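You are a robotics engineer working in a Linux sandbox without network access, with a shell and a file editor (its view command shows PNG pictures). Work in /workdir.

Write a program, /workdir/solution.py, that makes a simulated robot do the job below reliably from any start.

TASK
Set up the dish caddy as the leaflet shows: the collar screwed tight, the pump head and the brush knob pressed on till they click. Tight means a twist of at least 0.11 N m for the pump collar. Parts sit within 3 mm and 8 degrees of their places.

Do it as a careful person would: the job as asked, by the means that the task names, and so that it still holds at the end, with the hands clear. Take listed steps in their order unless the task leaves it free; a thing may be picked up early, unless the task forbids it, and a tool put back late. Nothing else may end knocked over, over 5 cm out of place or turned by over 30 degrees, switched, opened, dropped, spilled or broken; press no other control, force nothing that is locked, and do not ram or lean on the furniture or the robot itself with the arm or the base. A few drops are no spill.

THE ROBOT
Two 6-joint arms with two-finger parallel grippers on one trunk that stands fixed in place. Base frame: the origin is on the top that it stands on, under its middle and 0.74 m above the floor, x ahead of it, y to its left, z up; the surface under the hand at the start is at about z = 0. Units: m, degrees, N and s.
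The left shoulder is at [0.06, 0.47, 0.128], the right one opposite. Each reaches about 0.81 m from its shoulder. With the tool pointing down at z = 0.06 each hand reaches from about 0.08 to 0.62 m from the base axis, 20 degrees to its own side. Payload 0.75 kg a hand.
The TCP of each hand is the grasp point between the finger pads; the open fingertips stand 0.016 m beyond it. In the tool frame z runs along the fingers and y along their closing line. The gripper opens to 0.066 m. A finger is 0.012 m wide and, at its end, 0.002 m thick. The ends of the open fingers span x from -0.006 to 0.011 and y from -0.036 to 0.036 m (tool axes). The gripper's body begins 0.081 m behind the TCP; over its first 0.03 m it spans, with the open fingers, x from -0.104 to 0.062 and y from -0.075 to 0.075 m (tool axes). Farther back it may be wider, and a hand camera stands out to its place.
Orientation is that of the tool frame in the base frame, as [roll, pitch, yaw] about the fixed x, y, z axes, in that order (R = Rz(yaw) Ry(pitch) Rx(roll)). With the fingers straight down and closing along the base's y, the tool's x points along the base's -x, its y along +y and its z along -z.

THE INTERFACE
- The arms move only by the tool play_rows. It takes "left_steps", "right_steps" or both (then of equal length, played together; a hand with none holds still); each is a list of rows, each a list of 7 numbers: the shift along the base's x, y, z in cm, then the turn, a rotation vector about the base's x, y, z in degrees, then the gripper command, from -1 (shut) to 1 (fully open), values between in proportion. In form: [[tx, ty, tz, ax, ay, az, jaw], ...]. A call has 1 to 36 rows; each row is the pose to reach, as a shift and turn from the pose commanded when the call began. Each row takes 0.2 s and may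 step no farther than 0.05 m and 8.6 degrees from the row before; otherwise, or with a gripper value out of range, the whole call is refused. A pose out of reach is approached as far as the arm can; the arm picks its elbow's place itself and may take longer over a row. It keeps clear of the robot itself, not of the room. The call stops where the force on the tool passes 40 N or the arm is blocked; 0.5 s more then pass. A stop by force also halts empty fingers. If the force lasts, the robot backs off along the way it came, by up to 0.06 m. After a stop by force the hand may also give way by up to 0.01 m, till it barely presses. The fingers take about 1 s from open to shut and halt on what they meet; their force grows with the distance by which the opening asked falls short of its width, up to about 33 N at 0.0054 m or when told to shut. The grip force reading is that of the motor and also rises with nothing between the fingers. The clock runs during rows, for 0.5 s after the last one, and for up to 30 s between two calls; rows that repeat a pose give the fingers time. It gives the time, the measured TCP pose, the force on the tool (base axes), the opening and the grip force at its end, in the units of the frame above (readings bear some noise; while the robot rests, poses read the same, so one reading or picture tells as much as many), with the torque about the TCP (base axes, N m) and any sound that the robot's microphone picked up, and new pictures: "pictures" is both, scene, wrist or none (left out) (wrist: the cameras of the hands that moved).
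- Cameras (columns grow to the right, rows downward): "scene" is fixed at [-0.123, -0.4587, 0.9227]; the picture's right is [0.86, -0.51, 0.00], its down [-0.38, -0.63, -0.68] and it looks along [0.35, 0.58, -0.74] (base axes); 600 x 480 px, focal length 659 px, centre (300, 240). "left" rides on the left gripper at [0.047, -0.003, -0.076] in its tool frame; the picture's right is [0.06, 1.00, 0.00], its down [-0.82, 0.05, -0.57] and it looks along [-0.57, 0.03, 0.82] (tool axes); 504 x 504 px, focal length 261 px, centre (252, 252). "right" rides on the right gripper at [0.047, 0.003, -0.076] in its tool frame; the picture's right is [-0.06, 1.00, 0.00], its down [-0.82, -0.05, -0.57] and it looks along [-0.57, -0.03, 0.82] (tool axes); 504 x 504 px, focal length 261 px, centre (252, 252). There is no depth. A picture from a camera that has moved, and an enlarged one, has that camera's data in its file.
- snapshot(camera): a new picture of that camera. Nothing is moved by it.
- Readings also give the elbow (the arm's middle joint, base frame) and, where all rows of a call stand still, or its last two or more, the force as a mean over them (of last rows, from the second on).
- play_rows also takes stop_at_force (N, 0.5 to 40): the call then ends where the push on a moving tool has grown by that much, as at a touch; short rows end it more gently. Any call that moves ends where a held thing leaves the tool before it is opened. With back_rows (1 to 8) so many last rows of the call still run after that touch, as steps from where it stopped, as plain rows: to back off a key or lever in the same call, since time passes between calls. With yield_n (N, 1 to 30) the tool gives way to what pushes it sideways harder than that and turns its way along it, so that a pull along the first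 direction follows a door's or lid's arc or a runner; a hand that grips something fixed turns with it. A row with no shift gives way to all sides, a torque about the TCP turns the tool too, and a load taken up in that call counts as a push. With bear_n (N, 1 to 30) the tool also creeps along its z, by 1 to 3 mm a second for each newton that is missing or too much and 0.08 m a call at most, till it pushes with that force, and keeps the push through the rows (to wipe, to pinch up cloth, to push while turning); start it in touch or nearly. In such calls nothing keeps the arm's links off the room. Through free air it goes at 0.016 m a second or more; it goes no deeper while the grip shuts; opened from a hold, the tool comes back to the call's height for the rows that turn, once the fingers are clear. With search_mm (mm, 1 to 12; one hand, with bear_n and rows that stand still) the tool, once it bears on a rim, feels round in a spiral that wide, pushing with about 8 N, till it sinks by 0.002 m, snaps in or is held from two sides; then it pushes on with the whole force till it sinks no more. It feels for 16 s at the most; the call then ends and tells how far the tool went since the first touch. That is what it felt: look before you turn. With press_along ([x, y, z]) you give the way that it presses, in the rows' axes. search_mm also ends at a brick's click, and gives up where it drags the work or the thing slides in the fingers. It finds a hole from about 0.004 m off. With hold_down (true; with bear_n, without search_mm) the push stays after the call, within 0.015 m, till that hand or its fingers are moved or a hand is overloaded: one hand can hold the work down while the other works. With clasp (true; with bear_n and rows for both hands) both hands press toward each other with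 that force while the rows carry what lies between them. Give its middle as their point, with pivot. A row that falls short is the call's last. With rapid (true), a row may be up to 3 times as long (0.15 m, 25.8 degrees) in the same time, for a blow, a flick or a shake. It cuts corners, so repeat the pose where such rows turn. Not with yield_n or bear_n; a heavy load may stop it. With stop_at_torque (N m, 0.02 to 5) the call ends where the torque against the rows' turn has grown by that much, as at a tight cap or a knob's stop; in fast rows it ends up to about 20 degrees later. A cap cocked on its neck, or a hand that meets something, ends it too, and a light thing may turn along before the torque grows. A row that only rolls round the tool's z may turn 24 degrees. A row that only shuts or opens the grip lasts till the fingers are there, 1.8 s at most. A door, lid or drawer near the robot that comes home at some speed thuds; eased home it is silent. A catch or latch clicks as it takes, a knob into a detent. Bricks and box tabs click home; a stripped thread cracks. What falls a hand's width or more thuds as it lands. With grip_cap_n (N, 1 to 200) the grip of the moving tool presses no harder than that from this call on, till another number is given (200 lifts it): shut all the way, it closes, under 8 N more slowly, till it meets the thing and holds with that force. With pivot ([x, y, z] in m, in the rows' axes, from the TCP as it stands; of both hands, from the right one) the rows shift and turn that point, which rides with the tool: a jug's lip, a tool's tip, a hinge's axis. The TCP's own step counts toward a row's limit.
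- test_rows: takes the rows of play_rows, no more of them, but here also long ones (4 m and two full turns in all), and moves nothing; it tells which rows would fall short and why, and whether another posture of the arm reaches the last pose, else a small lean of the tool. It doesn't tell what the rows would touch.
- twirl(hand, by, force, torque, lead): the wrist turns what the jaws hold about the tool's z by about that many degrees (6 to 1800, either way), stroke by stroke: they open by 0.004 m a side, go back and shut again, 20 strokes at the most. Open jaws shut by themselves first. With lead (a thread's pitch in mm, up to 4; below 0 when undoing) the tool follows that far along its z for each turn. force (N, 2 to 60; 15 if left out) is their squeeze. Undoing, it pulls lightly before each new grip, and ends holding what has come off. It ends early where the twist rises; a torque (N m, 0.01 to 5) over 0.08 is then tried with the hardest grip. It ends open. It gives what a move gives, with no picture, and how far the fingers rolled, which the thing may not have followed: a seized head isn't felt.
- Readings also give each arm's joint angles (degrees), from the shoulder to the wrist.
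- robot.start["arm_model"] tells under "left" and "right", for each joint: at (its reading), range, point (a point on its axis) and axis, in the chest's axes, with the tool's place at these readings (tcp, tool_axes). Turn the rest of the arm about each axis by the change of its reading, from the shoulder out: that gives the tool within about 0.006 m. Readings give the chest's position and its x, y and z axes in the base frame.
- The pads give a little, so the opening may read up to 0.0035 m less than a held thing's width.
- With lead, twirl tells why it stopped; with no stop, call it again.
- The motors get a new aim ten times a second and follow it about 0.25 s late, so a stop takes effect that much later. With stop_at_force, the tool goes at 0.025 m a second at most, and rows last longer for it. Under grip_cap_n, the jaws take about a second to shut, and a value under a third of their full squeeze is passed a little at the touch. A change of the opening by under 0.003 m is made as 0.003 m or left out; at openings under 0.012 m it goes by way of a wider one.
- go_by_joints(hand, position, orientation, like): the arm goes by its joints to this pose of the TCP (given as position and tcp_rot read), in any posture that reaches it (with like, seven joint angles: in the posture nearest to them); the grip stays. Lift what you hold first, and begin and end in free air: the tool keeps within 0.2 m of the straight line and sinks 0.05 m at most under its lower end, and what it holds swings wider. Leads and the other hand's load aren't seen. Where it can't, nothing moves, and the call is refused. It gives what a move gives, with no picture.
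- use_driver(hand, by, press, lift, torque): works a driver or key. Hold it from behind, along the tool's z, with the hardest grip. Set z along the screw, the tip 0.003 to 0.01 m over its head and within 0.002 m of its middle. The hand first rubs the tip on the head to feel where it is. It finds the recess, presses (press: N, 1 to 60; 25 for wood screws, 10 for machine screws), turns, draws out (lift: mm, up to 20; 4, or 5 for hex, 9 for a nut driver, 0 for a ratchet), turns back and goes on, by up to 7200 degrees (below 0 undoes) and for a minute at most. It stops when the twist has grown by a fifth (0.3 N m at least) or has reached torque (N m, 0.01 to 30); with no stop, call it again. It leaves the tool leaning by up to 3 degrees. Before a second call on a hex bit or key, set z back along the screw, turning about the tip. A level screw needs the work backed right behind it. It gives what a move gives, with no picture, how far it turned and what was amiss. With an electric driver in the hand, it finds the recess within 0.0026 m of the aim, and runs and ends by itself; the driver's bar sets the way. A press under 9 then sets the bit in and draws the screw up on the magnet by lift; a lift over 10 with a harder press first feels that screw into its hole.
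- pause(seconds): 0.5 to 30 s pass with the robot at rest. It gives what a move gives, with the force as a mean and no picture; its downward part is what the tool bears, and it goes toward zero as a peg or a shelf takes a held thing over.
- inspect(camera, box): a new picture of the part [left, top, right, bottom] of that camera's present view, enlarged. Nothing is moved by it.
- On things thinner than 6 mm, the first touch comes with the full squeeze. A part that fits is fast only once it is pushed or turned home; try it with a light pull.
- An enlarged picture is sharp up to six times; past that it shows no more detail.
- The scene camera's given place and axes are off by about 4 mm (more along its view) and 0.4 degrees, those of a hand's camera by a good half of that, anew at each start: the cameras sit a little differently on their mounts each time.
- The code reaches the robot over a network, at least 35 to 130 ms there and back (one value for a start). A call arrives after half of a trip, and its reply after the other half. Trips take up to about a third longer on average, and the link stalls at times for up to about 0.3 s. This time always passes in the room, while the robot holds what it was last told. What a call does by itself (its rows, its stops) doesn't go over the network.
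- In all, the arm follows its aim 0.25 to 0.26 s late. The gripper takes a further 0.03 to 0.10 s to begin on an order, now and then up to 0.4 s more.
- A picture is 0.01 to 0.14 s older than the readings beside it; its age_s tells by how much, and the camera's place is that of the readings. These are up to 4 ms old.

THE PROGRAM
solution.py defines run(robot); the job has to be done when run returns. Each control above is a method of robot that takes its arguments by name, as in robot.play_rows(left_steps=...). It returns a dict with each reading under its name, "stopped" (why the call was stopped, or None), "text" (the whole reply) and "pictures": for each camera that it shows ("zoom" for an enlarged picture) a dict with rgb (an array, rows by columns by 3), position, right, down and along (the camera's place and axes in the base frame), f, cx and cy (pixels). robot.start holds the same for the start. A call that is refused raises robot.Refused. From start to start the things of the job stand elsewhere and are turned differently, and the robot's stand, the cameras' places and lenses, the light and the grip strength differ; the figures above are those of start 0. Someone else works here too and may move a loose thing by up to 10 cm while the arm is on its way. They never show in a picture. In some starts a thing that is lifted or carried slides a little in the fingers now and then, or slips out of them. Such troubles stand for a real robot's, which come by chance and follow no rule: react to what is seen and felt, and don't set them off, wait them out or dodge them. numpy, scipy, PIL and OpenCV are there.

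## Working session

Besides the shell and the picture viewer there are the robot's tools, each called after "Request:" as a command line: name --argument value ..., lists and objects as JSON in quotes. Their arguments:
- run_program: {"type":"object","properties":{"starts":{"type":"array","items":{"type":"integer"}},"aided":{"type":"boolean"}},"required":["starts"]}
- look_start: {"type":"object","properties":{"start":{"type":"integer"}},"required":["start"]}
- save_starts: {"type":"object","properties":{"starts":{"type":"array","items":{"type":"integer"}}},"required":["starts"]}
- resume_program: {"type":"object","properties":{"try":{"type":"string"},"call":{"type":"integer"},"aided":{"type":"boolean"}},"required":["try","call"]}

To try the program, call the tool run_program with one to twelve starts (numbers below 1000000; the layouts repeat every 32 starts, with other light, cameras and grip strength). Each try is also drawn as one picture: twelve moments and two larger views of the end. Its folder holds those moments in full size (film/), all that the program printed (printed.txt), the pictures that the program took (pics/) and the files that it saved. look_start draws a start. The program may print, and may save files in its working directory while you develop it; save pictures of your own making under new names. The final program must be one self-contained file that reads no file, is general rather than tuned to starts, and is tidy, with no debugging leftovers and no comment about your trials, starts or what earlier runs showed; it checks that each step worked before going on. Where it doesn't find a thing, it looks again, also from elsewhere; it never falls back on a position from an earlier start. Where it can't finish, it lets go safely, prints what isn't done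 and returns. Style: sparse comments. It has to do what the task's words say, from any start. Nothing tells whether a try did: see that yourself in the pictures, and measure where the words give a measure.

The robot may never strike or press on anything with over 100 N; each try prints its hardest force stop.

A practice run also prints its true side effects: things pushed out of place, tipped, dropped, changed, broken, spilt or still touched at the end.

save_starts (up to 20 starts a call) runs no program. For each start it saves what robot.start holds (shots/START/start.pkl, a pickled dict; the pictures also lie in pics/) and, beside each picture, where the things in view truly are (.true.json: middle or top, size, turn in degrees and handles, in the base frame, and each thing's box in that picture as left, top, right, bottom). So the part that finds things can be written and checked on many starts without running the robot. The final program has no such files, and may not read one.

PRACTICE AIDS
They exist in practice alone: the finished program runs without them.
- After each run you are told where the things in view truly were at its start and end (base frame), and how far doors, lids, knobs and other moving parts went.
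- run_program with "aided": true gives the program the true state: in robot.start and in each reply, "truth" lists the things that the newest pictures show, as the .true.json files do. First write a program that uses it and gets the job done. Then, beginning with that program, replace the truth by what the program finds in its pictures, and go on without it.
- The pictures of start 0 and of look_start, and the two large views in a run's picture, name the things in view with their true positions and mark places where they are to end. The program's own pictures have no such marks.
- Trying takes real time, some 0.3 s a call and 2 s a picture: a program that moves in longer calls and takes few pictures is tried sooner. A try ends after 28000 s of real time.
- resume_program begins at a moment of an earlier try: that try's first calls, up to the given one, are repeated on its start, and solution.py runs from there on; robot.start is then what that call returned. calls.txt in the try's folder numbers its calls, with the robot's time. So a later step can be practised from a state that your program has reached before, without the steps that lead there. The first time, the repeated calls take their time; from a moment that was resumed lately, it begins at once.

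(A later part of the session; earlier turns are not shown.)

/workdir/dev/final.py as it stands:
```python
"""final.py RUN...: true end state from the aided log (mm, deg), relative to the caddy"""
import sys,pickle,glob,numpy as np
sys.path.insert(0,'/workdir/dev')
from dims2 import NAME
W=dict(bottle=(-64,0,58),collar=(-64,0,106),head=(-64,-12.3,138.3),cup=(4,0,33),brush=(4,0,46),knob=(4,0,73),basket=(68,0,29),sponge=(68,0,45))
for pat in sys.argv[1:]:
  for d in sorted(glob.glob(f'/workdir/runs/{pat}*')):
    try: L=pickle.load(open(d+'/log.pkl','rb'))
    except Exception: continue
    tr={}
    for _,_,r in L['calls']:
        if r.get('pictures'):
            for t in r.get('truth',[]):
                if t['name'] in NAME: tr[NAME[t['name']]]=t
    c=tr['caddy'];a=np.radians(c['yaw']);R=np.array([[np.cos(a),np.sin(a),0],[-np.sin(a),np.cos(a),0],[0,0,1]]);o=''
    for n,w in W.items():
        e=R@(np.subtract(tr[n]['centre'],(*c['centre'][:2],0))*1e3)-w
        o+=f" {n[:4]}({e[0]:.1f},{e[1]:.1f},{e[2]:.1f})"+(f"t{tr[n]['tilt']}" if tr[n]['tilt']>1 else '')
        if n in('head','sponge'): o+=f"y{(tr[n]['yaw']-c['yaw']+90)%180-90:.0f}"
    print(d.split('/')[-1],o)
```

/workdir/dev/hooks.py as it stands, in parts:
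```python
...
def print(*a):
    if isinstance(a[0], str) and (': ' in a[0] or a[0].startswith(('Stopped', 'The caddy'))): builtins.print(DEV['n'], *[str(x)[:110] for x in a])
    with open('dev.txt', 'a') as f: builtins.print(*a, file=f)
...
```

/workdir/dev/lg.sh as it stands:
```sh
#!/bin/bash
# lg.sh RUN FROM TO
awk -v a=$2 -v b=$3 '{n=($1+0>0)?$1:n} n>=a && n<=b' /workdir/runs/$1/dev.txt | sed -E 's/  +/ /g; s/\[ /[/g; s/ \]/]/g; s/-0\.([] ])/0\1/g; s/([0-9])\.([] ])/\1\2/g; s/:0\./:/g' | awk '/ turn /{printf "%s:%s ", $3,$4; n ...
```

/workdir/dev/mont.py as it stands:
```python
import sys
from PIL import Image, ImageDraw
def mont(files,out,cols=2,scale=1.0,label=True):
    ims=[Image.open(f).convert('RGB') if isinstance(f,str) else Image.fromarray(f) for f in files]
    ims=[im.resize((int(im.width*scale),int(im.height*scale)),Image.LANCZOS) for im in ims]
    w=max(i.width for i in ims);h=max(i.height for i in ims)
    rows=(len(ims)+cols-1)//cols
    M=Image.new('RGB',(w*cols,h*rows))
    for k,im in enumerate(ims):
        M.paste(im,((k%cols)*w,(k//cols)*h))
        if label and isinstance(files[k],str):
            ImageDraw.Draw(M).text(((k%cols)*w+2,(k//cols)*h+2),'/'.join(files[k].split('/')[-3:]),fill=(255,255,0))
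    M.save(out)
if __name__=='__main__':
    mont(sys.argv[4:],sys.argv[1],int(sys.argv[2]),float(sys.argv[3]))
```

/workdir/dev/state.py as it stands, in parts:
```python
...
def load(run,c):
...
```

Request:
run_program --starts '[163,160,162,165,166,167,168,169,170,171,173,174]' --aided true

```text
start 163: the program ran to its end; ended at 642 s after 364 calls; force stops 0; side effects: none; picture: runs/030_start163/film.png
truly, at the start (base frame, m): stoneware caddy middle [0.348, 0.218, 0.017], turned -97.0 degrees; amber soap bottle middle [0.195, 0.221, 0.052], turned -17.0 degrees; soap pump middle [0.369, 0.404, 0.068], turned -120.0 degrees; drip cup middle [0.087, 0.237, 0.013], turned 85.0 degrees; pot brush middle [0.165, -0.023, 0.023], turned 165.0 degrees; sponge basket middle [0.237, 0.058, 0.023], turned -110.0 degrees; dry orange sponge middle [0.457, 0.313, 0.036], turned 148.0 degrees; pump collar middle [0.406, 0.52, 0.008], turned 73.0 degrees; pump head middle [0.46, 0.425, 0.009], turned 7.0 degrees; brush knob middle [0.322, 0.056, 0.014], turned 91.0 degrees; burr ring middle [0.405, -0.365, 0.012], turned -90.0 degrees; shaft bridge middle [0.325, -0.37, 0.008], turned -90.0 degrees; mill crank middle [0.255, -0.377, 0.019], turned -90.0 degrees; wooden pump holder middle [0.369, 0.404, 0.023], turned -120.0 degrees; mill case middle [0.365, -0.24, 0.037], turned -90.0 degrees; coffee mill leaflet middle [0.614, -0.24, 0.133], turned -90.0 degrees
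truly, at the end (base frame, m): stoneware caddy middle [0.348, 0.217, 0.017], turned -97.0 degrees; amber soap bottle middle [0.356, 0.28, 0.058], turned 83.0 degrees; soap pump middle [0.356, 0.28, 0.079], turned -144.0 degrees; drip cup middle [0.348, 0.213, 0.033], turned 101.0 degrees; pot brush middle [0.348, 0.213, 0.046], turned 50.0 degrees; sponge basket middle [0.34, 0.149, 0.029], turned -97.0 degrees; dry orange sponge middle [0.34, 0.15, 0.045], turned 83.0 degrees; pump collar middle [0.356, 0.28, 0.106], turned 93.0 degrees; pump head middle [0.344, 0.282, 0.138], turned -97.0 degrees; brush knob middle [0.348, 0.213, 0.073], turned 86.0 degrees; wooden pump holder middle [0.369, 0.404, 0.023], turned -120.0 degrees; mill crank middle [0.255, -0.377, 0.019], turned -90.0 degrees; shaft bridge middle [0.325, -0.37, 0.008], turned -90.0 degrees; burr ring middle [0.405, -0.365, 0.012], turned -90.0 degrees; mill case middle [0.365, -0.24, 0.037], turned -90.0 degrees; grounds drawer middle [0.245, -0.242, 0.018], turned 0.0 degrees
364 The caddy is set up.

start 160: the program ran to its end; ended at 770 s after 419 calls; force stops 0; side effects: none; picture: runs/030_start160/film.png
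truly, at the start (base frame, m): stoneware caddy middle [0.341, 0.173, 0.017], turned -99.0 degrees; amber soap bottle middle [0.367, 0.381, 0.052], turned -152.0 degrees; soap pump middle [0.241, 0.318, 0.068], turned -87.0 degrees; drip cup middle [0.45, 0.041, 0.013], turned -90.0 degrees; pot brush middle [0.19, 0.078, 0.023], turned 93.0 degrees; sponge basket middle [0.204, -0.063, 0.023], turned -106.0 degrees; dry orange sponge middle [0.359, 0.012, 0.036], turned -25.0 degrees; pump collar middle [0.449, 0.34, 0.008], turned -163.0 degrees; pump head middle [0.229, 0.159, 0.009], turned -87.0 degrees; brush knob middle [0.462, -0.088, 0.014], turned 104.0 degrees; burr ring middle [0.405, -0.415, 0.012], turned -90.0 degrees; shaft bridge middle [0.325, -0.42, 0.008], turned -90.0 degrees; mill crank middle [0.255, -0.427, 0.019], turned -90.0 degrees; mill case middle [0.365, -0.29, 0.037], turned -90.0 degrees; wooden pump holder middle [0.241, 0.318, 0.023], turned -87.0 degrees; coffee mill leaflet middle [0.614, -0.29, 0.133], turned -90.0 degrees
truly, at the end (base frame, m): stoneware caddy middle [0.342, 0.172, 0.017], turned -99.0 degrees; amber soap bottle middle [0.352, 0.235, 0.058], turned -100.0 degrees; soap pump middle [0.352, 0.235, 0.079], turned -89.0 degrees; drip cup middle [0.341, 0.168, 0.033], turned 32.0 degrees; pot brush middle [0.34, 0.168, 0.046], turned 88.0 degrees; sponge basket middle [0.33, 0.105, 0.029], turned -99.0 degrees; dry orange sponge middle [0.331, 0.105, 0.045], turned 81.0 degrees; pump collar middle [0.352, 0.235, 0.106], turned 102.0 degrees; pump head middle [0.339, 0.237, 0.139], turned -99.0 degrees; brush knob middle [0.34, 0.168, 0.073], turned 145.0 degrees; shaft bridge middle [0.325, -0.42, 0.008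], turned -90.0 degrees; mill crank middle [0.255, -0.427, 0.019], turned -90.0 degrees; burr ring middle [0.405, -0.415, 0.012], turned -90.0 degrees; wooden pump holder middle [0.242, 0.318, 0.023], turned -87.0 degrees; mill case middle [0.365, -0.29, 0.037], turned -90.0 degrees; grounds drawer middle [0.245, -0.292, 0.018], turned 0.0 degrees
419 The caddy is set up.

start 162: the program ran to its end; ended at 711 s after 390 calls; force stops 0; side effects: none; picture: runs/030_start162/film.png
truly, at the start (base frame, m): stoneware caddy middle [0.377, 0.212, 0.017], turned -77.0 degrees; amber soap bottle middle [0.256, 0.088, 0.052], turned -86.0 degrees; soap pump middle [0.345, 0.384, 0.068], turned -107.0 degrees; drip cup middle [0.125, 0.257, 0.013], turned -50.0 degrees; pot brush middle [0.321, -0.021, 0.023], turned 126.0 degrees; sponge basket middle [0.177, 0.139, 0.023], turned -29.0 degrees; dry orange sponge middle [0.413, 0.041, 0.036], turned 137.0 degrees; pump collar middle [0.373, 0.499, 0.008], turned -93.0 degrees; pump head middle [0.275, 0.179, 0.009], turned 168.0 degrees; brush knob middle [0.34, 0.067, 0.014], turned 47.0 degrees; burr ring middle [0.405, -0.365, 0.012], turned -90.0 degrees; shaft bridge middle [0.325, -0.37, 0.008], turned -90.0 degrees; wooden pump holder middle [0.345, 0.384, 0.023], turned -107.0 degrees; mill case middle [0.365, -0.24, 0.037], turned -90.0 degrees; dish caddy leaflet middle [0.566, 0.299, 0.133], turned -90.0 degrees; coffee mill leaflet middle [0.614, -0.24, 0.133], turned -90.0 degrees
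truly, at the end (base frame, m): stoneware caddy middle [0.378, 0.212, 0.017], turned -77.0 degrees; amber soap bottle middle [0.364, 0.273, 0.058], turned -77.0 degrees; drip cup middle [0.38, 0.208, 0.033], turned -33.0 degrees; pot brush middle [0.38, 0.208, 0.046], turned 14.0 degrees; sponge basket middle [0.395, 0.145, 0.029], turned 103.0 degrees; dry orange sponge middle [0.394, 0.145, 0.045], turned -77.0 degrees; pump collar middle [0.364, 0.273, 0.106], turned -89.0 degrees; pump head middle [0.352, 0.27, 0.138], turned -76.0 degrees; brush knob middle [0.38, 0.208, 0.073], turned -168.0 degrees; wooden pump holder middle [0.345, 0.384, 0.023], turned -108.0 degrees; mill crank middle [0.255, -0.377, 0.019], turned -90.0 degrees; shaft bridge middle [0.325, -0.37, 0.008], turned -90.0 degrees; burr ring middle [0.405, -0.365, 0.012], turned -90.0 degrees; mill case middle [0.365, -0.24, 0.037], turned -90.0 degrees; dish caddy leaflet middle [0.566, 0.299, 0.133], turned -90.0 degrees; grounds drawer middle [0.245, -0.242, 0.018], turned 0.0 degrees
390 The caddy is set up.

start 165: the program ran to its end; ended at 672 s after 366 calls; force stops 0; side effects: none; picture: runs/030_start165/film.png
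truly, at the start (base frame, m): stoneware caddy middle [0.275, 0.252, 0.017], turned -89.0 degrees; amber soap bottle middle [0.195, 0.083, 0.052], turned -136.0 degrees; soap pump middle [0.331, 0.405, 0.068], turned -124.0 degrees; drip cup middle [0.154, 0.28, 0.013], turned -129.0 degrees; pot brush middle [0.288, -0.066, 0.023], turned 90.0 degrees; sponge basket middle [0.407, 0.125, 0.023], turned -164.0 degrees; dry orange sponge middle [0.305, 0.094, 0.036], turned 68.0 degrees; pump collar middle [0.415, 0.253, 0.008], turned 44.0 degrees; pump head middle [0.188, -0.001, 0.009], turned -118.0 degrees; brush knob middle [0.096, 0.174, 0.014], turned 21.0 degrees; burr ring middle [0.355, -0.365, 0.012], turned -90.0 degrees; shaft bridge middle [0.275, -0.37, 0.008], turned -90.0 degrees; mill crank middle [0.205, -0.377, 0.019], turned -90.0 degrees; mill case middle [0.315, -0.24, 0.037], turned -90.0 degrees; coffee mill leaflet middle [0.564, -0.24, 0.133], turned -90.0 degrees; wooden pump holder middle [0.331, 0.405, 0.023], turned -124.0 degrees
truly, at the end (base frame, m): stoneware caddy middle [0.275, 0.251, 0.017], turned -90.0 degrees; amber soap bottle middle [0.276, 0.315, 0.058], turned -180.0 degrees; soap pump middle [0.275, 0.315, 0.079], turned -139.0 degrees; drip cup middle [0.276, 0.247, 0.033], turned -68.0 degrees; pot brush middle [0.276, 0.247, 0.046], turned -54.0 degrees; sponge basket middle [0.276, 0.183, 0.029], turned -90.0 degrees; dry orange sponge middle [0.275, 0.183, 0.045], turned 90.0 degrees; pump collar middle [0.276, 0.315, 0.106], turned 148.0 degrees; pump head middle [0.263, 0.315, 0.138], turned -90.0 degrees; brush knob middle [0.276, 0.247, 0.073], turned 61.0 degrees; wooden pump holder middle [0.332,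 0.405, 0.023], turned -124.0 degrees; burr ring middle [0.355, -0.365, 0.012], turned -90.0 degrees; shaft bridge middle [0.275, -0.37, 0.008], turned -90.0 degrees; mill case middle [0.315, -0.24, 0.037], turned -90.0 degrees; coarse strainer middle [0.25, 0.72, 0.019], turned -90.0 degrees; coffee mill leaflet middle [0.564, -0.24, 0.133], turned -90.0 degrees
366 The caddy is set up.

start 166: the program ran to its end; ended at 736 s after 405 calls; force stops 0; side effects: none; picture: runs/030_start166/film.png
truly, at the start (base frame, m): stoneware caddy middle [0.344, 0.183, 0.017], turned 13.0 degrees; amber soap bottle middle [0.395, 0.358, 0.052], turned 58.0 degrees; soap pump middle [0.264, 0.359, 0.068], turned -98.0 degrees; drip cup middle [0.084, 0.235, 0.013], turned 69.0 degrees; pot brush middle [0.19, 0.185, 0.023], turned 117.0 degrees; sponge basket middle [0.317, 0.021, 0.023], turned -74.0 degrees; dry orange sponge middle [0.291, -0.093, 0.036], turned -179.0 degrees; pump collar middle [0.156, 0.058, 0.008], turned 179.0 degrees; pump head middle [0.412, 0.053, 0.009], turned 93.0 degrees; brush knob middle [0.09, 0.002, 0.014], turned 108.0 degrees; burr ring middle [0.355, -0.415, 0.012], turned -90.0 degrees; shaft bridge middle [0.275, -0.42, 0.008], turned -90.0 degrees; mill case middle [0.315, -0.29, 0.037], turned -90.0 degrees; coffee mill leaflet middle [0.564, -0.29, 0.133], turned -90.0 degrees; mill crank middle [0.205, -0.427, 0.019], turned -90.0 degrees; wooden pump holder middle [0.264, 0.359, 0.023], turned -98.0 degrees
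truly, at the end (base frame, m): stoneware caddy middle [0.345, 0.182, 0.017], turned 13.0 degrees; amber soap bottle middle [0.283, 0.168, 0.058], turned 13.0 degrees; soap pump middle [0.283, 0.169, 0.079], turned -125.0 degrees; drip cup middle [0.349, 0.182, 0.033], turned 148.0 degrees; pot brush middle [0.35, 0.184, 0.046], turned -79.0 degrees; sponge basket middle [0.411, 0.197, 0.029], turned -167.0 degrees; dry orange sponge middle [0.411, 0.197, 0.045], turned -167.0 degrees; pump collar middle [0.283, 0.168, 0.106], turned -172.0 degrees; pump head middle [0.285, 0.157, 0.139], turned 13.0 degrees; brush knob middle [0.35, 0.184, 0.073], turned -172.0 degrees; burr ring middle [0.355, -0.415, 0.012], turned -90.0 degrees; shaft bridge middle [0.275, -0.42, 0.008], turned -90.0 degrees; wooden pump holder middle [0.263, 0.359, 0.023], turned -97.0 degrees; mill crank middle [0.205, -0.427, 0.019], turned -90.0 degrees; mill case middle [0.315, -0.29, 0.037], turned -90.0 degrees; coarse strainer middle [0.25, 0.67, 0.019], turned -90.0 degrees
405 The caddy is set up.

start 167: the program ran to its end; ended at 727 s after 417 calls; force stops 0; side effects: none; picture: runs/030_start167/film.png
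truly, at the start (base frame, m): stoneware caddy middle [0.384, 0.202, 0.017], turned 160.0 degrees; amber soap bottle middle [0.445, 0.36, 0.052], turned -91.0 degrees; soap pump middle [0.296, 0.37, 0.068], turned -100.0 degrees; drip cup middle [0.181, 0.243, 0.013], turned -102.0 degrees; pot brush middle [0.342, 0.05, 0.023], turned -149.0 degrees; sponge basket middle [0.371, -0.057, 0.023], turned -99.0 degrees; dry orange sponge middle [0.114, 0.144, 0.036], turned 101.0 degrees; pump collar middle [0.211, 0.363, 0.008], turned 90.0 degrees; pump head middle [0.137, 0.34, 0.009], turned -87.0 degrees; brush knob middle [0.413, 0.07, 0.014], turned 149.0 degrees; burr ring middle [0.405, -0.365, 0.012], turned -90.0 degrees; shaft bridge middle [0.325, -0.37, 0.008], turned -90.0 degrees; mill crank middle [0.255, -0.377, 0.019], turned -90.0 degrees; mill case middle [0.365, -0.24, 0.037], turned -90.0 degrees; wooden pump holder middle [0.296, 0.37, 0.023], turned -100.0 degrees; coffee mill leaflet middle [0.614, -0.24, 0.133], turned -90.0 degrees
truly, at the end (base frame, m): stoneware caddy middle [0.384, 0.201, 0.017], turned 160.0 degrees; amber soap bottle middle [0.445, 0.179, 0.058], turned -110.0 degrees; drip cup middle [0.381, 0.202, 0.033], turned 171.0 degrees; pot brush middle [0.381, 0.203, 0.046], turned 103.0 degrees; sponge basket middle [0.32, 0.225, 0.029], turned 160.0 degrees; dry orange sponge middle [0.32, 0.224, 0.045], turned 160.0 degrees; pump collar middle [0.445, 0.179, 0.106], turned 77.0 degrees; pump head middle [0.449, 0.191, 0.139], turned 160.0 degrees; brush knob middle [0.381, 0.203, 0.073], turned -174.0 degrees; wooden pump holder middle [0.297, 0.37, 0.023], turned -100.0 degrees; mill crank middle [0.255, -0.377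, 0.019], turned -90.0 degrees; shaft bridge middle [0.325, -0.37, 0.008], turned -90.0 degrees; burr ring middle [0.405, -0.365, 0.012], turned -90.0 degrees; mill case middle [0.365, -0.24, 0.037], turned -90.0 degrees; grounds drawer middle [0.245, -0.242, 0.018], turned 0.0 degrees; coarse strainer middle [0.3, 0.72, 0.019], turned -90.0 degrees
417 The caddy is set up.

start 168: the program ran to its end; ended at 718 s after 404 calls; force stops 0; side effects: none; picture: runs/030_start168/film.png
truly, at the start (base frame, m): stoneware caddy middle [0.305, 0.207, 0.017], turned -124.0 degrees; amber soap bottle middle [0.385, 0.461, 0.052], turned -125.0 degrees; soap pump middle [0.269, 0.353, 0.068], turned -88.0 degrees; drip cup middle [0.364, -0.093, 0.013], turned 29.0 degrees; pot brush middle [0.097, 0.346, 0.023], turned -120.0 degrees; sponge basket middle [0.282, 0.037, 0.023], turned -123.0 degrees; dry orange sponge middle [0.39, 0.0, 0.036], turned -162.0 degrees; pump collar middle [0.107, 0.137, 0.008], turned 145.0 degrees; pump head middle [0.109, 0.245, 0.009], turned 67.0 degrees; brush knob middle [0.266, -0.063, 0.014], turned 104.0 degrees; burr ring middle [0.355, -0.415, 0.012], turned -90.0 degrees; mill case middle [0.315, -0.29, 0.037], turned -90.0 degrees; coffee mill leaflet middle [0.564, -0.29, 0.133], turned -90.0 degrees; wooden pump holder middle [0.269, 0.353, 0.023], turned -88.0 degrees; grounds drawer middle [0.195, -0.292, 0.018], turned 0.0 degrees; burr shaft middle [0.365, -0.18, 0.052], turned -90.0 degrees
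truly, at the end (base frame, m): stoneware caddy middle [0.306, 0.206, 0.017], turned -124.0 degrees; amber soap bottle middle [0.343, 0.259, 0.058], turned -124.0 degrees; soap pump middle [0.344, 0.259, 0.079], turned -92.0 degrees; drip cup middle [0.305, 0.203, 0.033], turned -7.0 degrees; pot brush middle [0.305, 0.203, 0.046], turned -25.0 degrees; sponge basket middle [0.268, 0.149, 0.029], turned -124.0 degrees; dry orange sponge middle [0.268, 0.15, 0.045], turned -124.0 degrees; pump collar middle [0.343, 0.259, 0.106], turned -176.0 degrees; pump head middle [0.333, 0.266, 0.138], turned -125.0 degrees; brush knob middle [0.305, 0.203, 0.073], turned -136.0 degrees; burr ring middle [0.355, -0.415, 0.012], turned -90.0 degrees; shaft bridge middle [0.275, -0.42, 0.008], turned -90.0 degrees; wooden pump holder middle [0.269, 0.353, 0.023], turned -88.0 degrees; mill case middle [0.315, -0.29, 0.037], turned -90.0 degrees; coarse strainer middle [0.25, 0.67, 0.019], turned -90.0 degrees; coffee mill leaflet middle [0.564, -0.29, 0.133], turned -90.0 degrees
272 brush: stopped in row 7 (left hand): the held thing left the tool; the commanded pose is now the measured one
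404 The caddy is set up.

start 169: the program ran to its end; ended at 690 s after 405 calls; force stops 0; side effects: none; picture: runs/030_start169/film.png
truly, at the start (base frame, m): stoneware caddy middle [0.293, 0.155, 0.017], turned -90.0 degrees; amber soap bottle middle [0.375, 0.352, 0.052], turned 108.0 degrees; soap pump middle [0.179, 0.348, 0.068], turned -75.0 degrees; drip cup middle [0.083, 0.149, 0.013], turned 176.0 degrees; pot brush middle [0.388, 0.159, 0.023], turned -132.0 degrees; sponge basket middle [0.178, -0.078, 0.023], turned -97.0 degrees; dry orange sponge middle [0.148, 0.05, 0.036], turned 78.0 degrees; pump collar middle [0.181, 0.137, 0.008], turned -170.0 degrees; pump head middle [0.297, 0.294, 0.009], turned 59.0 degrees; brush knob middle [0.215, -0.017, 0.014], turned -92.0 degrees; burr ring middle [0.355, -0.415, 0.012], turned -90.0 degrees; shaft bridge middle [0.275, -0.42, 0.008], turned -90.0 degrees; mill case middle [0.315, -0.29, 0.037], turned -90.0 degrees; coffee mill leaflet middle [0.564, -0.29, 0.133], turned -90.0 degrees; wooden pump holder middle [0.18, 0.348, 0.023], turned -75.0 degrees; coarse strainer middle [0.25, 0.67, 0.019], turned -90.0 degrees
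truly, at the end (base frame, m): stoneware caddy middle [0.293, 0.155, 0.017], turned -90.0 degrees; amber soap bottle middle [0.294, 0.218, 0.058], turned 90.0 degrees; drip cup middle [0.294, 0.15, 0.033], turned -158.0 degrees; pot brush middle [0.294, 0.15, 0.046], turned -115.0 degrees; sponge basket middle [0.294, 0.086, 0.029], turned -90.0 degrees; dry orange sponge middle [0.293, 0.086, 0.045], turned 90.0 degrees; pump collar middle [0.294, 0.218, 0.106], turned -148.0 degrees; pump head middle [0.281, 0.218, 0.139], turned -90.0 degrees; brush knob middle [0.294, 0.15, 0.073], turned -174.0 degrees; burr ring middle [0.355, -0.415, 0.012], turned -90.0 degrees; shaft bridge middle [0.275, -0.42, 0.008], turned -90.0 degrees; mill crank middle [0.205, -0.427, 0.019], turned -90.0 degrees; mill case middle [0.315, -0.29, 0.037], turned -90.0 degrees; wooden pump holder middle [0.179, 0.348, 0.023], turned -75.0 degrees; coffee mill leaflet middle [0.564, -0.29, 0.133], turned -90.0 degrees; grounds drawer middle [0.195, -0.292, 0.018], turned 0.0 degrees
405 The caddy is set up.

start 170: the program ran to its end; ended at 705 s after 395 calls; force stops 0; side effects: none; picture: runs/030_start170/film.png
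truly, at the start (base frame, m): stoneware caddy middle [0.39, 0.177, 0.017], turned -107.0 degrees; amber soap bottle middle [0.369, 0.44, 0.052], turned -98.0 degrees; soap pump middle [0.319, 0.344, 0.068], turned -94.0 degrees; drip cup middle [0.226, 0.273, 0.013], turned -49.0 degrees; pot brush middle [0.154, 0.175, 0.023], turned -94.0 degrees; sponge basket middle [0.261, 0.148, 0.023], turned 153.0 degrees; dry orange sponge middle [0.222, 0.043, 0.036], turned 60.0 degrees; pump collar middle [0.234, 0.372, 0.008], turned 166.0 degrees; pump head middle [0.384, -0.037, 0.009], turned -94.0 degrees; brush knob middle [0.249, -0.034, 0.014], turned 172.0 degrees; bean hopper middle [0.265, -0.115, 0.017], turned -90.0 degrees; wooden pump holder middle [0.319, 0.344, 0.023], turned -94.0 degrees; knurled grind nut middle [0.35, -0.12, 0.005], turned -90.0 degrees; burr shaft middle [0.415, -0.13, 0.052], turned -90.0 degrees; mill case middle [0.365, -0.24, 0.037], turned -90.0 degrees; grounds drawer middle [0.245, -0.242, 0.018], turned 0.0 degrees
truly, at the end (base frame, m): stoneware caddy middle [0.391, 0.177, 0.017], turned -107.0 degrees; amber soap bottle middle [0.41, 0.237, 0.058], turned -107.0 degrees; soap pump middle [0.409, 0.238, 0.079], turned -104.0 degrees; drip cup middle [0.389, 0.172, 0.033], turned -76.0 degrees; pot brush middle [0.389, 0.173, 0.046], turned -80.0 degrees; sponge basket middle [0.371, 0.112, 0.029], turned -107.0 degrees; dry orange sponge middle [0.369, 0.111, 0.045], turned 73.0 degrees; pump collar middle [0.41, 0.237, 0.106], turned 146.0 degrees; pump head middle [0.397, 0.241, 0.138], turned -107.0 degrees; brush knob middle [0.389, 0.173, 0.073], turned 26.0 degrees; wooden pump holder middle [0.32, 0.343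, 0.023], turned -94.0 degrees; mill crank middle [0.255, -0.377, 0.019], turned -90.0 degrees; shaft bridge middle [0.325, -0.37, 0.008], turned -90.0 degrees; burr ring middle [0.405, -0.365, 0.012], turned -90.0 degrees; mill case middle [0.365, -0.24, 0.037], turned -90.0 degrees; coarse strainer middle [0.3, 0.72, 0.019], turned -90.0 degrees
395 The caddy is set up.

start 171: the program ran to its end; ended at 681 s after 387 calls; force stops 0; side effects: none; picture: runs/030_start171/film.png
truly, at the start (base frame, m): stoneware caddy middle [0.346, 0.226, 0.017], turned -94.0 degrees; amber soap bottle middle [0.442, 0.427, 0.052], turned -27.0 degrees; soap pump middle [0.326, 0.398, 0.068], turned -104.0 degrees; drip cup middle [0.243, 0.312, 0.013], turned 96.0 degrees; pot brush middle [0.256, 0.071, 0.023], turned 39.0 degrees; sponge basket middle [0.398, 0.005, 0.023], turned 51.0 degrees; dry orange sponge middle [0.448, 0.174, 0.036], turned 167.0 degrees; pump collar middle [0.321, 0.53, 0.008], turned -59.0 degrees; pump head middle [0.17, 0.057, 0.009], turned -148.0 degrees; brush knob middle [0.203, -0.021, 0.014], turned 17.0 degrees; burr ring middle [0.405, -0.365, 0.012], turned -90.0 degrees; shaft bridge middle [0.325, -0.37, 0.008], turned -90.0 degrees; mill crank middle [0.255, -0.377, 0.019], turned -90.0 degrees; mill case middle [0.365, -0.24, 0.037], turned -90.0 degrees; wooden pump holder middle [0.326, 0.398, 0.023], turned -104.0 degrees; coffee mill leaflet middle [0.614, -0.24, 0.133], turned -90.0 degrees
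truly, at the end (base frame, m): stoneware caddy middle [0.347, 0.225, 0.017], turned -94.0 degrees; amber soap bottle middle [0.351, 0.289, 0.058], turned 86.0 degrees; soap pump middle [0.351, 0.289, 0.079], turned -124.0 degrees; drip cup middle [0.346, 0.221, 0.033], turned -176.0 degrees; pot brush middle [0.347, 0.22, 0.046], turned 33.0 degrees; sponge basket middle [0.342, 0.157, 0.029], turned 86.0 degrees; dry orange sponge middle [0.342, 0.158, 0.045], turned 86.0 degrees; pump collar middle [0.351, 0.289, 0.106], turned -34.0 degrees; pump head middle [0.339, 0.289, 0.138], turned -93.0 degrees; brush knob middle [0.347, 0.22, 0.073], turned -100.0 degrees; wooden pump holder middle [0.326, 0.398, 0.023], turned -104.0 degrees; mill crank middle [0.255, -0.377, 0.019], turned -90.0 degrees; shaft bridge middle [0.325, -0.37, 0.008], turned -90.0 degrees; burr ring middle [0.405, -0.365, 0.012], turned -90.0 degrees; mill case middle [0.365, -0.24, 0.037], turned -90.0 degrees; grounds drawer middle [0.245, -0.242, 0.018], turned 0.0 degrees
387 The caddy is set up.

start 173: the program ran to its end; ended at 728 s after 401 calls; force stops 0; side effects: none; picture: runs/030_start173/film.png
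truly, at the start (base frame, m): stoneware caddy middle [0.301, 0.098, 0.017], turned 83.0 degrees; amber soap bottle middle [0.027, 0.302, 0.052], turned -110.0 degrees; soap pump middle [0.226, 0.325, 0.068], turned -71.0 degrees; drip cup middle [0.32, 0.28, 0.013], turned -19.0 degrees; pot brush middle [0.058, 0.119, 0.023], turned -112.0 degrees; sponge basket middle [0.1, -0.047, 0.023], turned -8.0 degrees; dry orange sponge middle [0.4, 0.208, 0.036], turned 164.0 degrees; pump collar middle [0.178, 0.181, 0.008], turned -126.0 degrees; pump head middle [0.219, 0.26, 0.009], turned -79.0 degrees; brush knob middle [0.282, -0.049, 0.014], turned -165.0 degrees; burr ring middle [0.355, -0.415, 0.012], turned -90.0 degrees; shaft bridge middle [0.275, -0.42, 0.008], turned -90.0 degrees; mill case middle [0.315, -0.29, 0.037], turned -90.0 degrees; mill crank middle [0.205, -0.427, 0.019], turned -90.0 degrees; coffee mill leaflet middle [0.564, -0.29, 0.133], turned -90.0 degrees; wooden pump holder middle [0.226, 0.325, 0.023], turned -71.0 degrees
truly, at the end (base frame, m): stoneware caddy middle [0.301, 0.097, 0.017], turned 83.0 degrees; amber soap bottle middle [0.294, 0.033, 0.058], turned -7.0 degrees; soap pump middle [0.294, 0.033, 0.079], turned -85.0 degrees; drip cup middle [0.303, 0.101, 0.033], turned 63.0 degrees; pot brush middle [0.303, 0.101, 0.046], turned -60.0 degrees; sponge basket middle [0.31, 0.164, 0.029], turned 83.0 degrees; dry orange sponge middle [0.31, 0.165, 0.045], turned 83.0 degrees; pump collar middle [0.294, 0.033, 0.106], turned -129.0 degrees; pump head middle [0.306, 0.032, 0.139], turned 85.0 degrees; brush knob middle [0.303, 0.101, 0.073], turned -154.0 degrees; burr ring middle [0.355, -0.415, 0.012], turned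 -90.0 degrees; shaft bridge middle [0.275, -0.42, 0.008], turned -90.0 degrees; mill crank middle [0.205, -0.427, 0.019], turned -90.0 degrees; mill case middle [0.315, -0.29, 0.037], turned -90.0 degrees; wooden pump holder middle [0.226, 0.324, 0.023], turned -71.0 degrees; coffee mill leaflet middle [0.564, -0.29, 0.133], turned -90.0 degrees
401 The caddy is set up.

start 174: the program ran to its end; ended at 722 s after 388 calls; force stops 0; side effects: none; picture: runs/030_start174/film.png
truly, at the start (base frame, m): stoneware caddy middle [0.23, 0.156, 0.017], turned -3.0 degrees; amber soap bottle middle [0.307, 0.055, 0.052], turned 9.0 degrees; soap pump middle [0.399, 0.315, 0.068], turned -83.0 degrees; drip cup middle [0.045, 0.174, 0.013], turned 77.0 degrees; pot brush middle [0.108, -0.096, 0.023], turned 178.0 degrees; sponge basket middle [0.126, 0.035, 0.023], turned 34.0 degrees; dry orange sponge middle [0.268, -0.064, 0.036], turned 64.0 degrees; pump collar middle [0.309, 0.432, 0.008], turned -96.0 degrees; pump head middle [0.158, 0.329, 0.009], turned -41.0 degrees; brush knob middle [0.33, 0.351, 0.014], turned 53.0 degrees; burr ring middle [0.355, -0.415, 0.012], turned -90.0 degrees; mill case middle [0.315, -0.29, 0.037], turned -90.0 degrees; coffee mill leaflet middle [0.564, -0.29, 0.133], turned -90.0 degrees; wooden pump holder middle [0.399, 0.315, 0.023], turned -83.0 degrees; coarse strainer middle [0.25, 0.67, 0.019], turned -90.0 degrees; grounds drawer middle [0.195, -0.292, 0.018], turned 0.0 degrees
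truly, at the end (base frame, m): stoneware caddy middle [0.23, 0.155, 0.017], turned -3.0 degrees; amber soap bottle middle [0.167, 0.158, 0.058], turned -3.0 degrees; drip cup middle [0.234, 0.154, 0.033], turned -144.0 degrees; pot brush middle [0.234, 0.156, 0.046], turned 128.0 degrees; sponge basket middle [0.298, 0.151, 0.029], turned -3.0 degrees; dry orange sponge middle [0.298, 0.152, 0.045], turned -3.0 degrees; pump collar middle [0.167, 0.158, 0.106], turned -170.0 degrees; pump head middle [0.166, 0.145, 0.138], turned -3.0 degrees; brush knob middle [0.234, 0.156, 0.073], turned 123.0 degrees; burr ring middle [0.355, -0.415, 0.012], turned -90.0 degrees; shaft bridge middle [0.275, -0.42, 0.008], turned -90.0 degrees; mill case middle [0.315, -0.29, 0.037], turned -90.0 degrees; wooden pump holder middle [0.399, 0.315, 0.023], turned -83.0 degrees; coffee mill leaflet middle [0.564, -0.29, 0.133], turned -90.0 degrees; coarse strainer middle [0.25, 0.67, 0.019], turned -90.0 degrees; grounds drawer middle [0.195, -0.292, 0.018], turned 0.0 degrees
388 The caddy is set up.
```

```bash
cd /workdir/dev; python3 final.py 030; grep -h -c "" ../runs/030*/dev.txt | xargs; grep -h "misfit" ../runs/030*/dev.txt | awk '{print $3,$4}' | sort | awk '$2>30' | xargs; sh lg.sh 030_start168 255 310 200; ls ../runs/030_start168
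```

```text
030_start160  bott(0.2,0.0,0.0) coll(0.2,0.0,0.0) head(0.3,-0.8,0.7)y0 cup(0.1,-0.4,0.0) brus(0.3,-1.3,0.0) knob(0.3,-1.3,0.0) bask(0.1,-1.4,0.0) spon(-0.1,-0.4,0.0)y0
030_start162  bott(1.4,0.1,0.0) coll(1.4,0.1,0.0) head(1.6,0.0,-0.3)y1 cup(0.3,1.0,0.0) brus(0.3,1.0,0.0) knob(0.3,1.0,0.0) bask(1.1,1.5,0.0) spon(0.9,0.5,0.0)y0
030_start163  bott(0.5,0.3,0.0) coll(0.5,0.3,0.0) head(-0.0,0.4,-0.3)y0 cup(-0.0,0.5,0.0) brus(-0.0,0.5,0.0) knob(-0.0,0.5,0.0) bask(0.5,0.3,0.0) spon(-0.5,0.2,0.0)y0
030_start165  bott(0.0,1.0,0.0) coll(0.0,1.0,0.0) head(0.0,0.3,-0.3)y0 cup(0.0,1.0,0.0) brus(0.0,1.0,0.0) knob(0.0,1.0,0.0) bask(0.0,1.0,0.0) spon(0.0,-0.0,0.0)y0
030_start166  bott(0.4,0.3,0.0) coll(0.4,0.3,0.0) head(-0.1,1.4,0.7)t2y0 cup(-0.1,-0.9,0.0) brus(1.3,0.8,0.0) knob(1.3,0.8,0.0) bask(-0.3,-0.2,0.0) spon(-0.3,-0.2,0.0)y0
030_start167  bott(-0.8,-0.2,0.0) coll(-0.8,-0.2,0.0) head(-0.5,-0.5,0.7)t2y0 cup(-0.8,0.1,0.0) brus(-0.5,-0.9,0.0) knob(-0.5,-0.9,0.0) bask(0.3,-0.7,0.0) spon(0.0,0.3,0.0)y0
030_start168  bott(-0.6,1.0,0.0) coll(-0.6,1.0,0.0) head(-0.8,1.1,-0.3)y-1 cup(-1.0,0.8,0.0) brus(-1.0,0.8,0.0) knob(-1.0,0.8,0.0) bask(0.5,0.4,0.0) spon(-0.3,-0.2,0.0)y0
030_start169  bott(1.0,1.0,0.0) coll(1.0,1.0,0.0) head(1.0,0.3,0.7)t2y0 cup(1.0,1.0,0.0) brus(1.0,1.0,0.0) knob(1.0,1.0,0.0) bask(1.0,1.0,0.0) spon(1.0,-0.0,0.0)y0
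030_start170  bott(1.1,0.6,0.0) coll(1.1,0.6,0.0) head(1.0,-0.7,-0.3)y0 cup(1.4,-0.5,0.0) brus(0.4,-0.7,0.0) knob(0.4,-0.7,0.0) bask(0.0,-0.1,0.0) spon(1.5,-1.7,0.0)y0
030_start171  bott(-0.1,-0.5,0.0) coll(-0.1,-0.5,0.0) head(0.7,-0.1,-0.3)y1 cup(0.1,-0.7,0.0) brus(1.0,0.3,0.0) knob(1.0,0.3,0.0) bask(0.2,-0.2,0.0) spon(-0.8,-0.3,0.0)y0
030_start173  bott(-0.4,-0.9,0.0) coll(-0.4,-0.9,0.0) head(0.1,-0.6,0.7)y2 cup(0.2,-1.5,0.0) brus(0.2,-1.5,0.0) knob(0.2,-1.5,0.0) bask(-0.4,-0.8,0.0) spon(0.6,-0.6,0.0)y0
030_start174  bott(0.9,-0.3,0.0) coll(0.9,-0.3,0.0) head(0.6,-1.0,-0.3)y0 cup(0.0,-0.8,0.0) brus(-0.1,1.2,0.0) knob(-0.1,1.2,0.0) bask(0.1,-0.4,0.0) spon(0.1,0.6,0.0)y0
325 300 285 286 312 315 312 303 304 285 309 301
brush 31 brush 32 brush 44 brush 65 knob 36 knob 43 knob 44 knob 50 knob 54 knob 67 sponge 34 sponge 41 sponge 42 sponge 74 sponge 83 sponge 86
255 down 0.0 [-0.7 0.3 0.3] [-1.7 -1.1 9.1]
256 down -3.0 [-0.3 0 3.1] [-0.4 0.4 13.2]
257 look caddy:69 cup:65 basket:69 bottle:67 [0.1 0 0.1 0 0.3 0] held err [-0.2 -0.2 0] tilt 0.2/0
257 slide 65 75 [0 0 0 0 0 0]
257 rests at 0.1 0.0
259 opened 66.0 aside -0.1
261 look caddy:76 cup:84 collar:41 basket:71 bottle:72 [0 0 0.2 0.1 0.1 0] 
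261 sits? cup 84 83 0 [0.1 0 0.2 -0.4 0 -0.6]
261 misfit cup 0
261 plan brush [2.7 270 330 -24]
263 look brush:86 [-0.1 0 0.2 0 0 0] 
269 gripped 42.8 17.0
270 look brush:84 [0 0 0 0 0 0] 
270 in hand [0.1 1.1 -0.7 0.2 0 0.2]
272 STOPPED stopped in row 7 (left hand): the held thing left the tool; the commanded pose is now the measured one
brush: stopped in row 7 (left hand): the held thing left the tool; the commanded pose is now the measured one
277 maybe brush 0 46 [108.5 333]
277 maybe brush 1 18 [106.8 326.4]
277 maybe brush 1 16 [102.2 347.4]
277 maybe brush 1 14 [113.8 333.6]
277 maybe brush 2 26 [107.8 337.6]
277 found brush 46 [108.5 333]
279 poses 0:73 2:37 1:28 1:26 1:24
279 plan brush [2.4 240 330 -18]
281 look holder:97 brush:92 [0 0.1 0.4 0 0 0] 
286 gripped 42.8 16.3
287 look brush:83 [0 0 0 0 0 0] 
287 in hand [-0.3 -0.9 0.8 -0.7 0.1 0.3]
290 look caddy:81 cup:95 collar:66 basket:74 bottle:73 brush:80 [0 0.1 0.1 0.1 0 0] held err [-0.4 0.2 0.2] tilt 1.0/1
290 slide 81 91 [0 0 0 0 0 0]
292 look caddy:76 cup:92 collar:50 basket:75 bottle:73 brush:80 [0.1 0 0 0.1 0 0] held err [-0.1 -0.1 0.6] tilt 0.5/0
292 offer 27.0 [0 0.2 -1.4]
293 down 22.0 [-0.3 0.3 -0.5] [8 -8.5 0.7]
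294 down 19.0 [-0.9 1.2 -1.1] [-0.3 0.2 4.2]
295 down 9.0 [-0.5 0.4 -1.1] [1.1 -2 4.5]
296 down 0.0 [-1 1.1 0.4] [0.3 -2 8.3]
297 down -3.0 [-0.8 1.1 2.3] [3.7 -6.6 13.9]
298 look caddy:71 cup:80 basket:57 bottle:53 brush:67 [0 0 0.2 0 -0.1 0] held err [-0.3 -0.4 -0.9] tilt 0.8/0
298 slide 70 80 [0 0 0 0 0 0]
298 rests at -0.7 -1.0
302 look caddy:73 cup:77 basket:59 bottle:55 brush:71 [0 0 0.2 0 -0.1 0] held err [-0.2 -0.2 -0.3] tilt 0.1/1
302 offer 0.5 [0.1 0.1 0.2]
304 opened 55.8 aside -0.1
306 look caddy:87 cup:70 collar:56 basket:76 bottle:64 brush:49 [-0.3 0 0.3 0.1 0 0] 
306 sits? brush 83 78 17 [0.8 1 -0.1 -0.1 0 0]
306 misfit brush 44
306 plan knob [2.3 255 330 18]
308 look knob:80 basket:60 [0 -0.1 0.5 0 0.1 0] 
calls.txt
dev.txt
film
film.png
log.pkl
pics
printed.txt
solution.py
```

View /workdir/runs/030_start168/film.png

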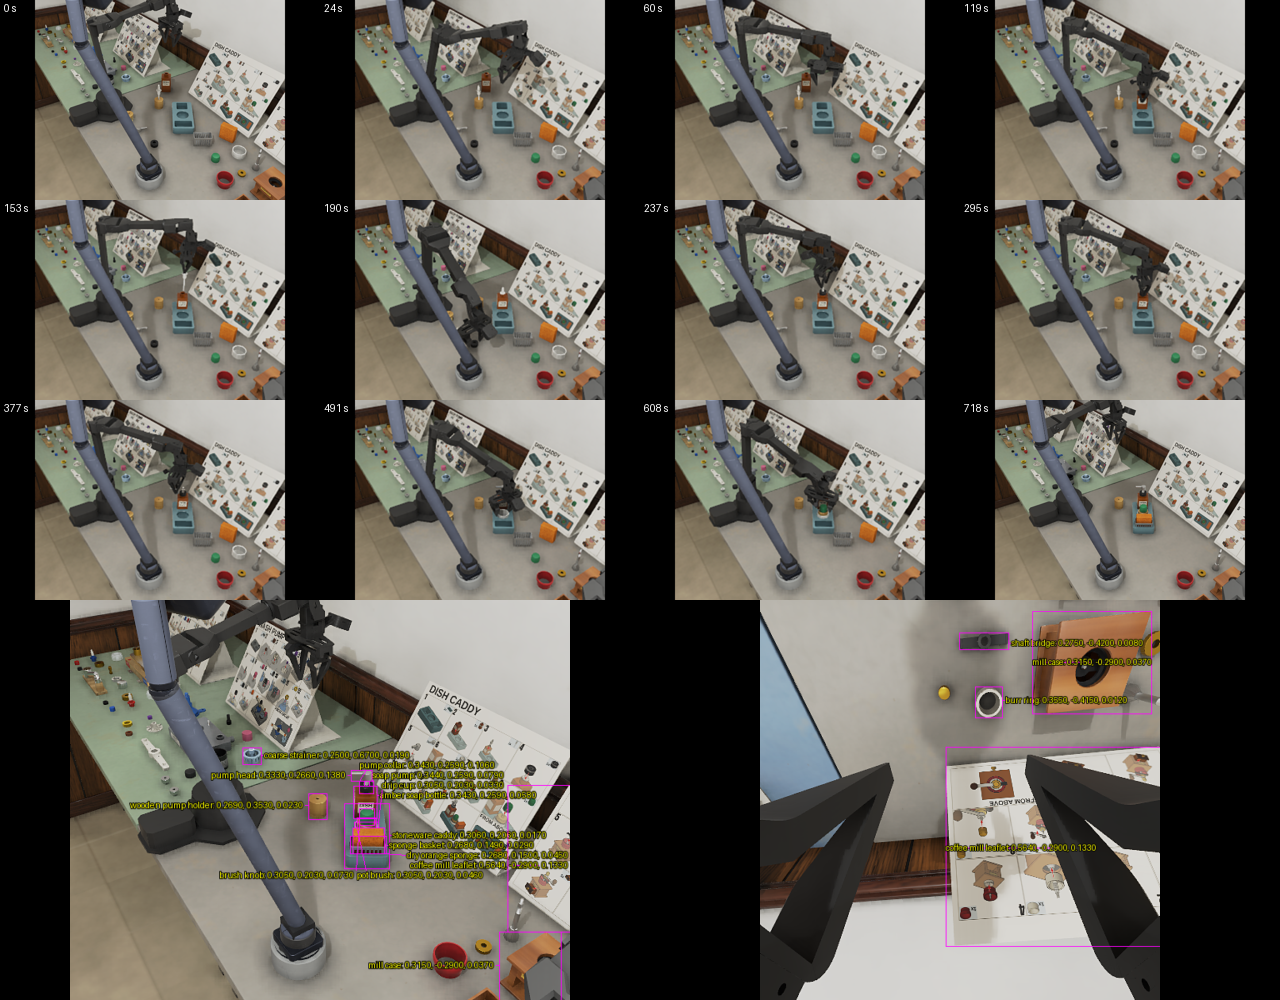

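```bash
cd /workdir; cat runs/030_start168/printed.txt | tail -20; grep -h "found\|moved\|in sight" runs/030*/dev.txt | awk '$1>30' | head -40; grep -h "^cpu" runs/030*/dev.txt
```

```text
272 brush: stopped in row 7 (left hand): the held thing left the tool; the commanded pose is now the measured one
404 The caddy is set up.
202 found caddy 64 [322.6 162.5]
221 found cup 73 [430.1  29.4]
323 found knob 53 [158.6  79.2]
353 found basket 75 [180. -66.]
280 found knob 60 [ 70.9 -45.2]
277 found brush 46 [108.5 333. ]
188 found head 65 [254.5 361.2]
cpu 60 calls 419 time 769.8
cpu 51 calls 390 time 711.1
cpu 47 calls 364 time 642.3
cpu 50 calls 366 time 672.0
cpu 51 calls 405 time 736.3
cpu 56 calls 417 time 726.5
cpu 60 calls 404 time 718.2
cpu 52 calls 405 time 690.2
cpu 67 calls 395 time 705.2
cpu 49 calls 387 time 681.1
cpu 59 calls 401 time 727.9
cpu 51 calls 388 time 721.9
```

```bash
cd /workdir; ls tmp | head -80; ls runs | head -20; ls pics | head
```

```text
D.pkl
a.png
a.txt
b.png
b.txt
bloom.npy
bundle.pkl
c.png
e1.py
e2.py
e3.py
fit.pkl
m.png
m1.png
m2.png
mount.pkl
poses.pkl
src_v1
src_v2
src_v3
src_v4
src_v5
src_v6
src_v7
001_start0
004_start0
004_start32
005_start5
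006_start0
006_start1
006_start13
006_start2
006_start7
007_start2
008_start2
009_start2
009_start3
010_start2
011_start2
012_start2
013_start100
013_start108
013_start128
014_start100
```

```bash
cd /workdir; for r in 001_start0 004_start0 005_start5; do echo $r; ls runs/$r/pics | xargs; done; ls pics; python3 - <<'E'
import json
t=json.load(open('shots/0/pics/000_scene.true.json')) if __import__('os').path.exists('shots/0/pics/000_scene.true.json') else None
print(__import__('os').listdir('shots/0'), __import__('os').listdir('shots/0/pics'))
for x in (t if isinstance(t,list) else t.get('things',t)): print(x)
E
```

```text
001_start0
000_left.json 000_left.png 000_right.json 000_right.png 000_scene.json 000_scene.png 001_zoom.json 001_zoom.png 002_zoom.json 002_zoom.png 003_zoom.json 003_zoom.png 004_zoom.json 004_zoom.png 005_zoom.json 005_zoom.png 006_zoom.json 006_zoom.png 007_zoom.json 007_zoom.png 008_zoom.json 008_zoom.png 009_zoom.json 009_zoom.png
004_start0
000_left.json 000_left.png 000_right.json 000_right.png 000_scene.json 000_scene.png 001_left.json 001_left.png 002_left.json 002_left.png 003_left.json 003_left.png 005_left.json 005_left.png 006_left.json 006_left.png 007_left.json 007_left.png 009_left.json 009_left.png 010_left.json 010_left.png 011_left.json 011_left.png 013_left.json 013_left.png 014_left.json 014_left.png 015_left.json 015_left.png 017_left.json 017_left.png 018_left.json 018_left.png 019_left.json 019_left.png 021_left.json 021_left.png 022_left.json 022_left.png 023_left.json 023_left.png 024_left.json 024_left.png 026_left.json 026_left.png 027_left.json 027_left.png 028_left.json 028_left.png 030_left.json 030_left.png 031_left.json 031_left.png 032_left.json 032_left.png 033_left.json 033_left.png 035_left.json 035_left.png 036_left.json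 036_left.png 037_left.json 037_left.png 038_left.json 038_left.png 040_left.json 040_left.png 040_scene.json 040_scene.png 041_zoom.json 041_zoom.png 042_zoom.json 042_zoom.png 043_zoom.json 043_zoom.png 044_zoom.json 044_zoom.png 045_zoom.json 045_zoom.png 046_zoom.json 046_zoom.png 047_zoom.json 047_zoom.png 048_zoom.json 048_zoom.png 049_zoom.json 049_zoom.png 050_zoom.json 050_zoom.png
005_start5
000_left.json 000_left.png 000_right.json 000_right.png 000_scene.json 000_scene.png 103_left.json 103_left.png 104_left.json 104_left.png 106_left.json 106_left.png 107_left.json 107_left.png 108_left.json 108_left.png 109_left.json 109_left.png 111_left.json 111_left.png 112_left.json 112_left.png 113_left.json 113_left.png 114_left.json 114_left.png 116_left.json 116_left.png 117_left.json 117_left.png 118_left.json 118_left.png
['start.pkl', 'pics'] ['000_scene.png', '000_left.json', '000_left.png', '000_scene.json', '000_scene.true.json', '000_right.true.json', '000_right.png', '000_left.true.json', '000_right.json']
{'name': 'stoneware caddy', 'centre': [0.341, 0.173, 0.017], 'size': [0.194, 0.094, 0.034], 'yaw': -99.0, 'tilt': 0, 'foot_top_z': [0.0, 0.034], 'box': [303, 213, 392, 314]}
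{'name': 'amber soap bottle', 'centre': [0.367, 0.381, 0.052], 'size': [0.05, 0.05, 0.103], 'yaw': -152.0, 'tilt': 0, 'foot_top_z': [0.0, 0.103], 'box': [282, 150, 316, 205]}
{'name': 'soap pump', 'centre': [0.241, 0.318, 0.068], 'size': [0.024, 0.024, 0.12], 'yaw': -87.0, 'tilt': 0, 'foot_top_z': [0.008, 0.128], 'box': [249, 186, 263, 222]}
{'name': 'drip cup', 'centre': [0.45, 0.041, 0.013], 'size': [0.054, 0.054, 0.026], 'yaw': -90.0, 'tilt': 0, 'foot_top_z': [0.0, 0.026], 'box': [422, 272, 455, 305]}
{'name': 'pot brush', 'centre': [0.19, 0.078, 0.023], 'size': [0.044, 0.044, 0.046], 'yaw': 93.0, 'tilt': 0, 'foot_top_z': [0.0, 0.046], 'box': [286, 317, 313, 351]}
{'name': 'sponge basket', 'centre': [0.204, -0.063, 0.023], 'size': [0.038, 0.076, 0.046], 'yaw': -106.0, 'tilt': 0, 'foot_top_z': [0.0, 0.046], 'box': [327, 372, 383, 419]}
{'name': 'dry orange sponge', 'centre': [0.359, 0.012, 0.036], 'size': [0.028, 0.066, 0.072], 'yaw': -25.0, 'tilt': 0, 'foot_top_z': [0.0, 0.072], 'box': [394, 285, 423, 342]}
{'name': 'pump collar', 'centre': [0.449, 0.34, 0.008], 'size': [0.033, 0.033, 0.016], 'yaw': -163.0, 'tilt': 0, 'foot_top_z': [0.0, 0.016], 'box': [336, 181, 353, 198]}
{'name': 'pump head', 'centre': [0.229, 0.159, 0.009], 'size': [0.022, 0.047, 0.018], 'yaw': -87.0, 'tilt': 0, 'foot_top_z': [0.0, 0.018], 'box': [283, 283, 307, 300]}
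{'name': 'brush knob', 'centre': [0.462, -0.088, 0.014], 'size': [0.034, 0.034, 0.028], 'yaw': 104.0, 'tilt': 0, 'foot_top_z': [0.0, 0.028], 'box': [482, 327, 505, 352]}
{'name': 'burr ring', 'centre': [0.405, -0.415, 0.012], 'size': [0.042, 0.042, 0.024], 'yaw': -90.0, 'tilt': 0, 'foot_top_z': [0.0, 0.024]}
{'name': 'shaft bridge', 'centre': [0.325, -0.42, 0.008], 'size': [0.069, 0.019, 0.015], 'yaw': -90.0, 'tilt': 0, 'foot_top_z': [0.0, 0.015]}
{'name': 'mill case', 'centre': [0.365, -0.29, 0.037], 'size': [0.1, 0.1, 0.074], 'yaw': -90.0, 'tilt': 0, 'foot_top_z': [0.0, 0.074], 'box': [486, 407, 600, 480]}
{'name': 'wooden pump holder', 'centre': [0.241, 0.318, 0.023], 'size': [0.044, 0.044, 0.046], 'yaw': -87.0, 'tilt': 0, 'foot_top_z': [0.0, 0.046], 'box': [245, 212, 270, 245]}
{'name': 'coffee mill leaflet', 'centre': [0.614, -0.29, 0.133], 'size': [0.42, 0.193, 0.265], 'yaw': -90.0, 'tilt': 0, 'foot_top_z': [0.0, 0.265], 'box': [515, 221, 600, 412]}
{'name': 'grounds drawer', 'centre': [0.245, -0.292, 0.018], 'size': [0.064, 0.094, 0.035], 'yaw': 0.0, 'tilt': 0, 'foot_top_z': [0.0, 0.035], 'box': [458, 473, 475, 480]}
```

```bash
cd /workdir; python3 dev/mont.py tmp/m.png 3 1 runs/001_start0/pics/00[1-9]_zoom.png; python3 dev/mont.py tmp/m1.png 4 0.8 runs/004_start0/pics/04[1-9]_zoom.png runs/004_start0/pics/050_zoom.png; python3 -c "
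from PIL import Image
print(Image.open('tmp/m.png').size, Image.open('tmp/m1.png').size)"
```

```text
(1800, 1440) (1920, 1152)
```

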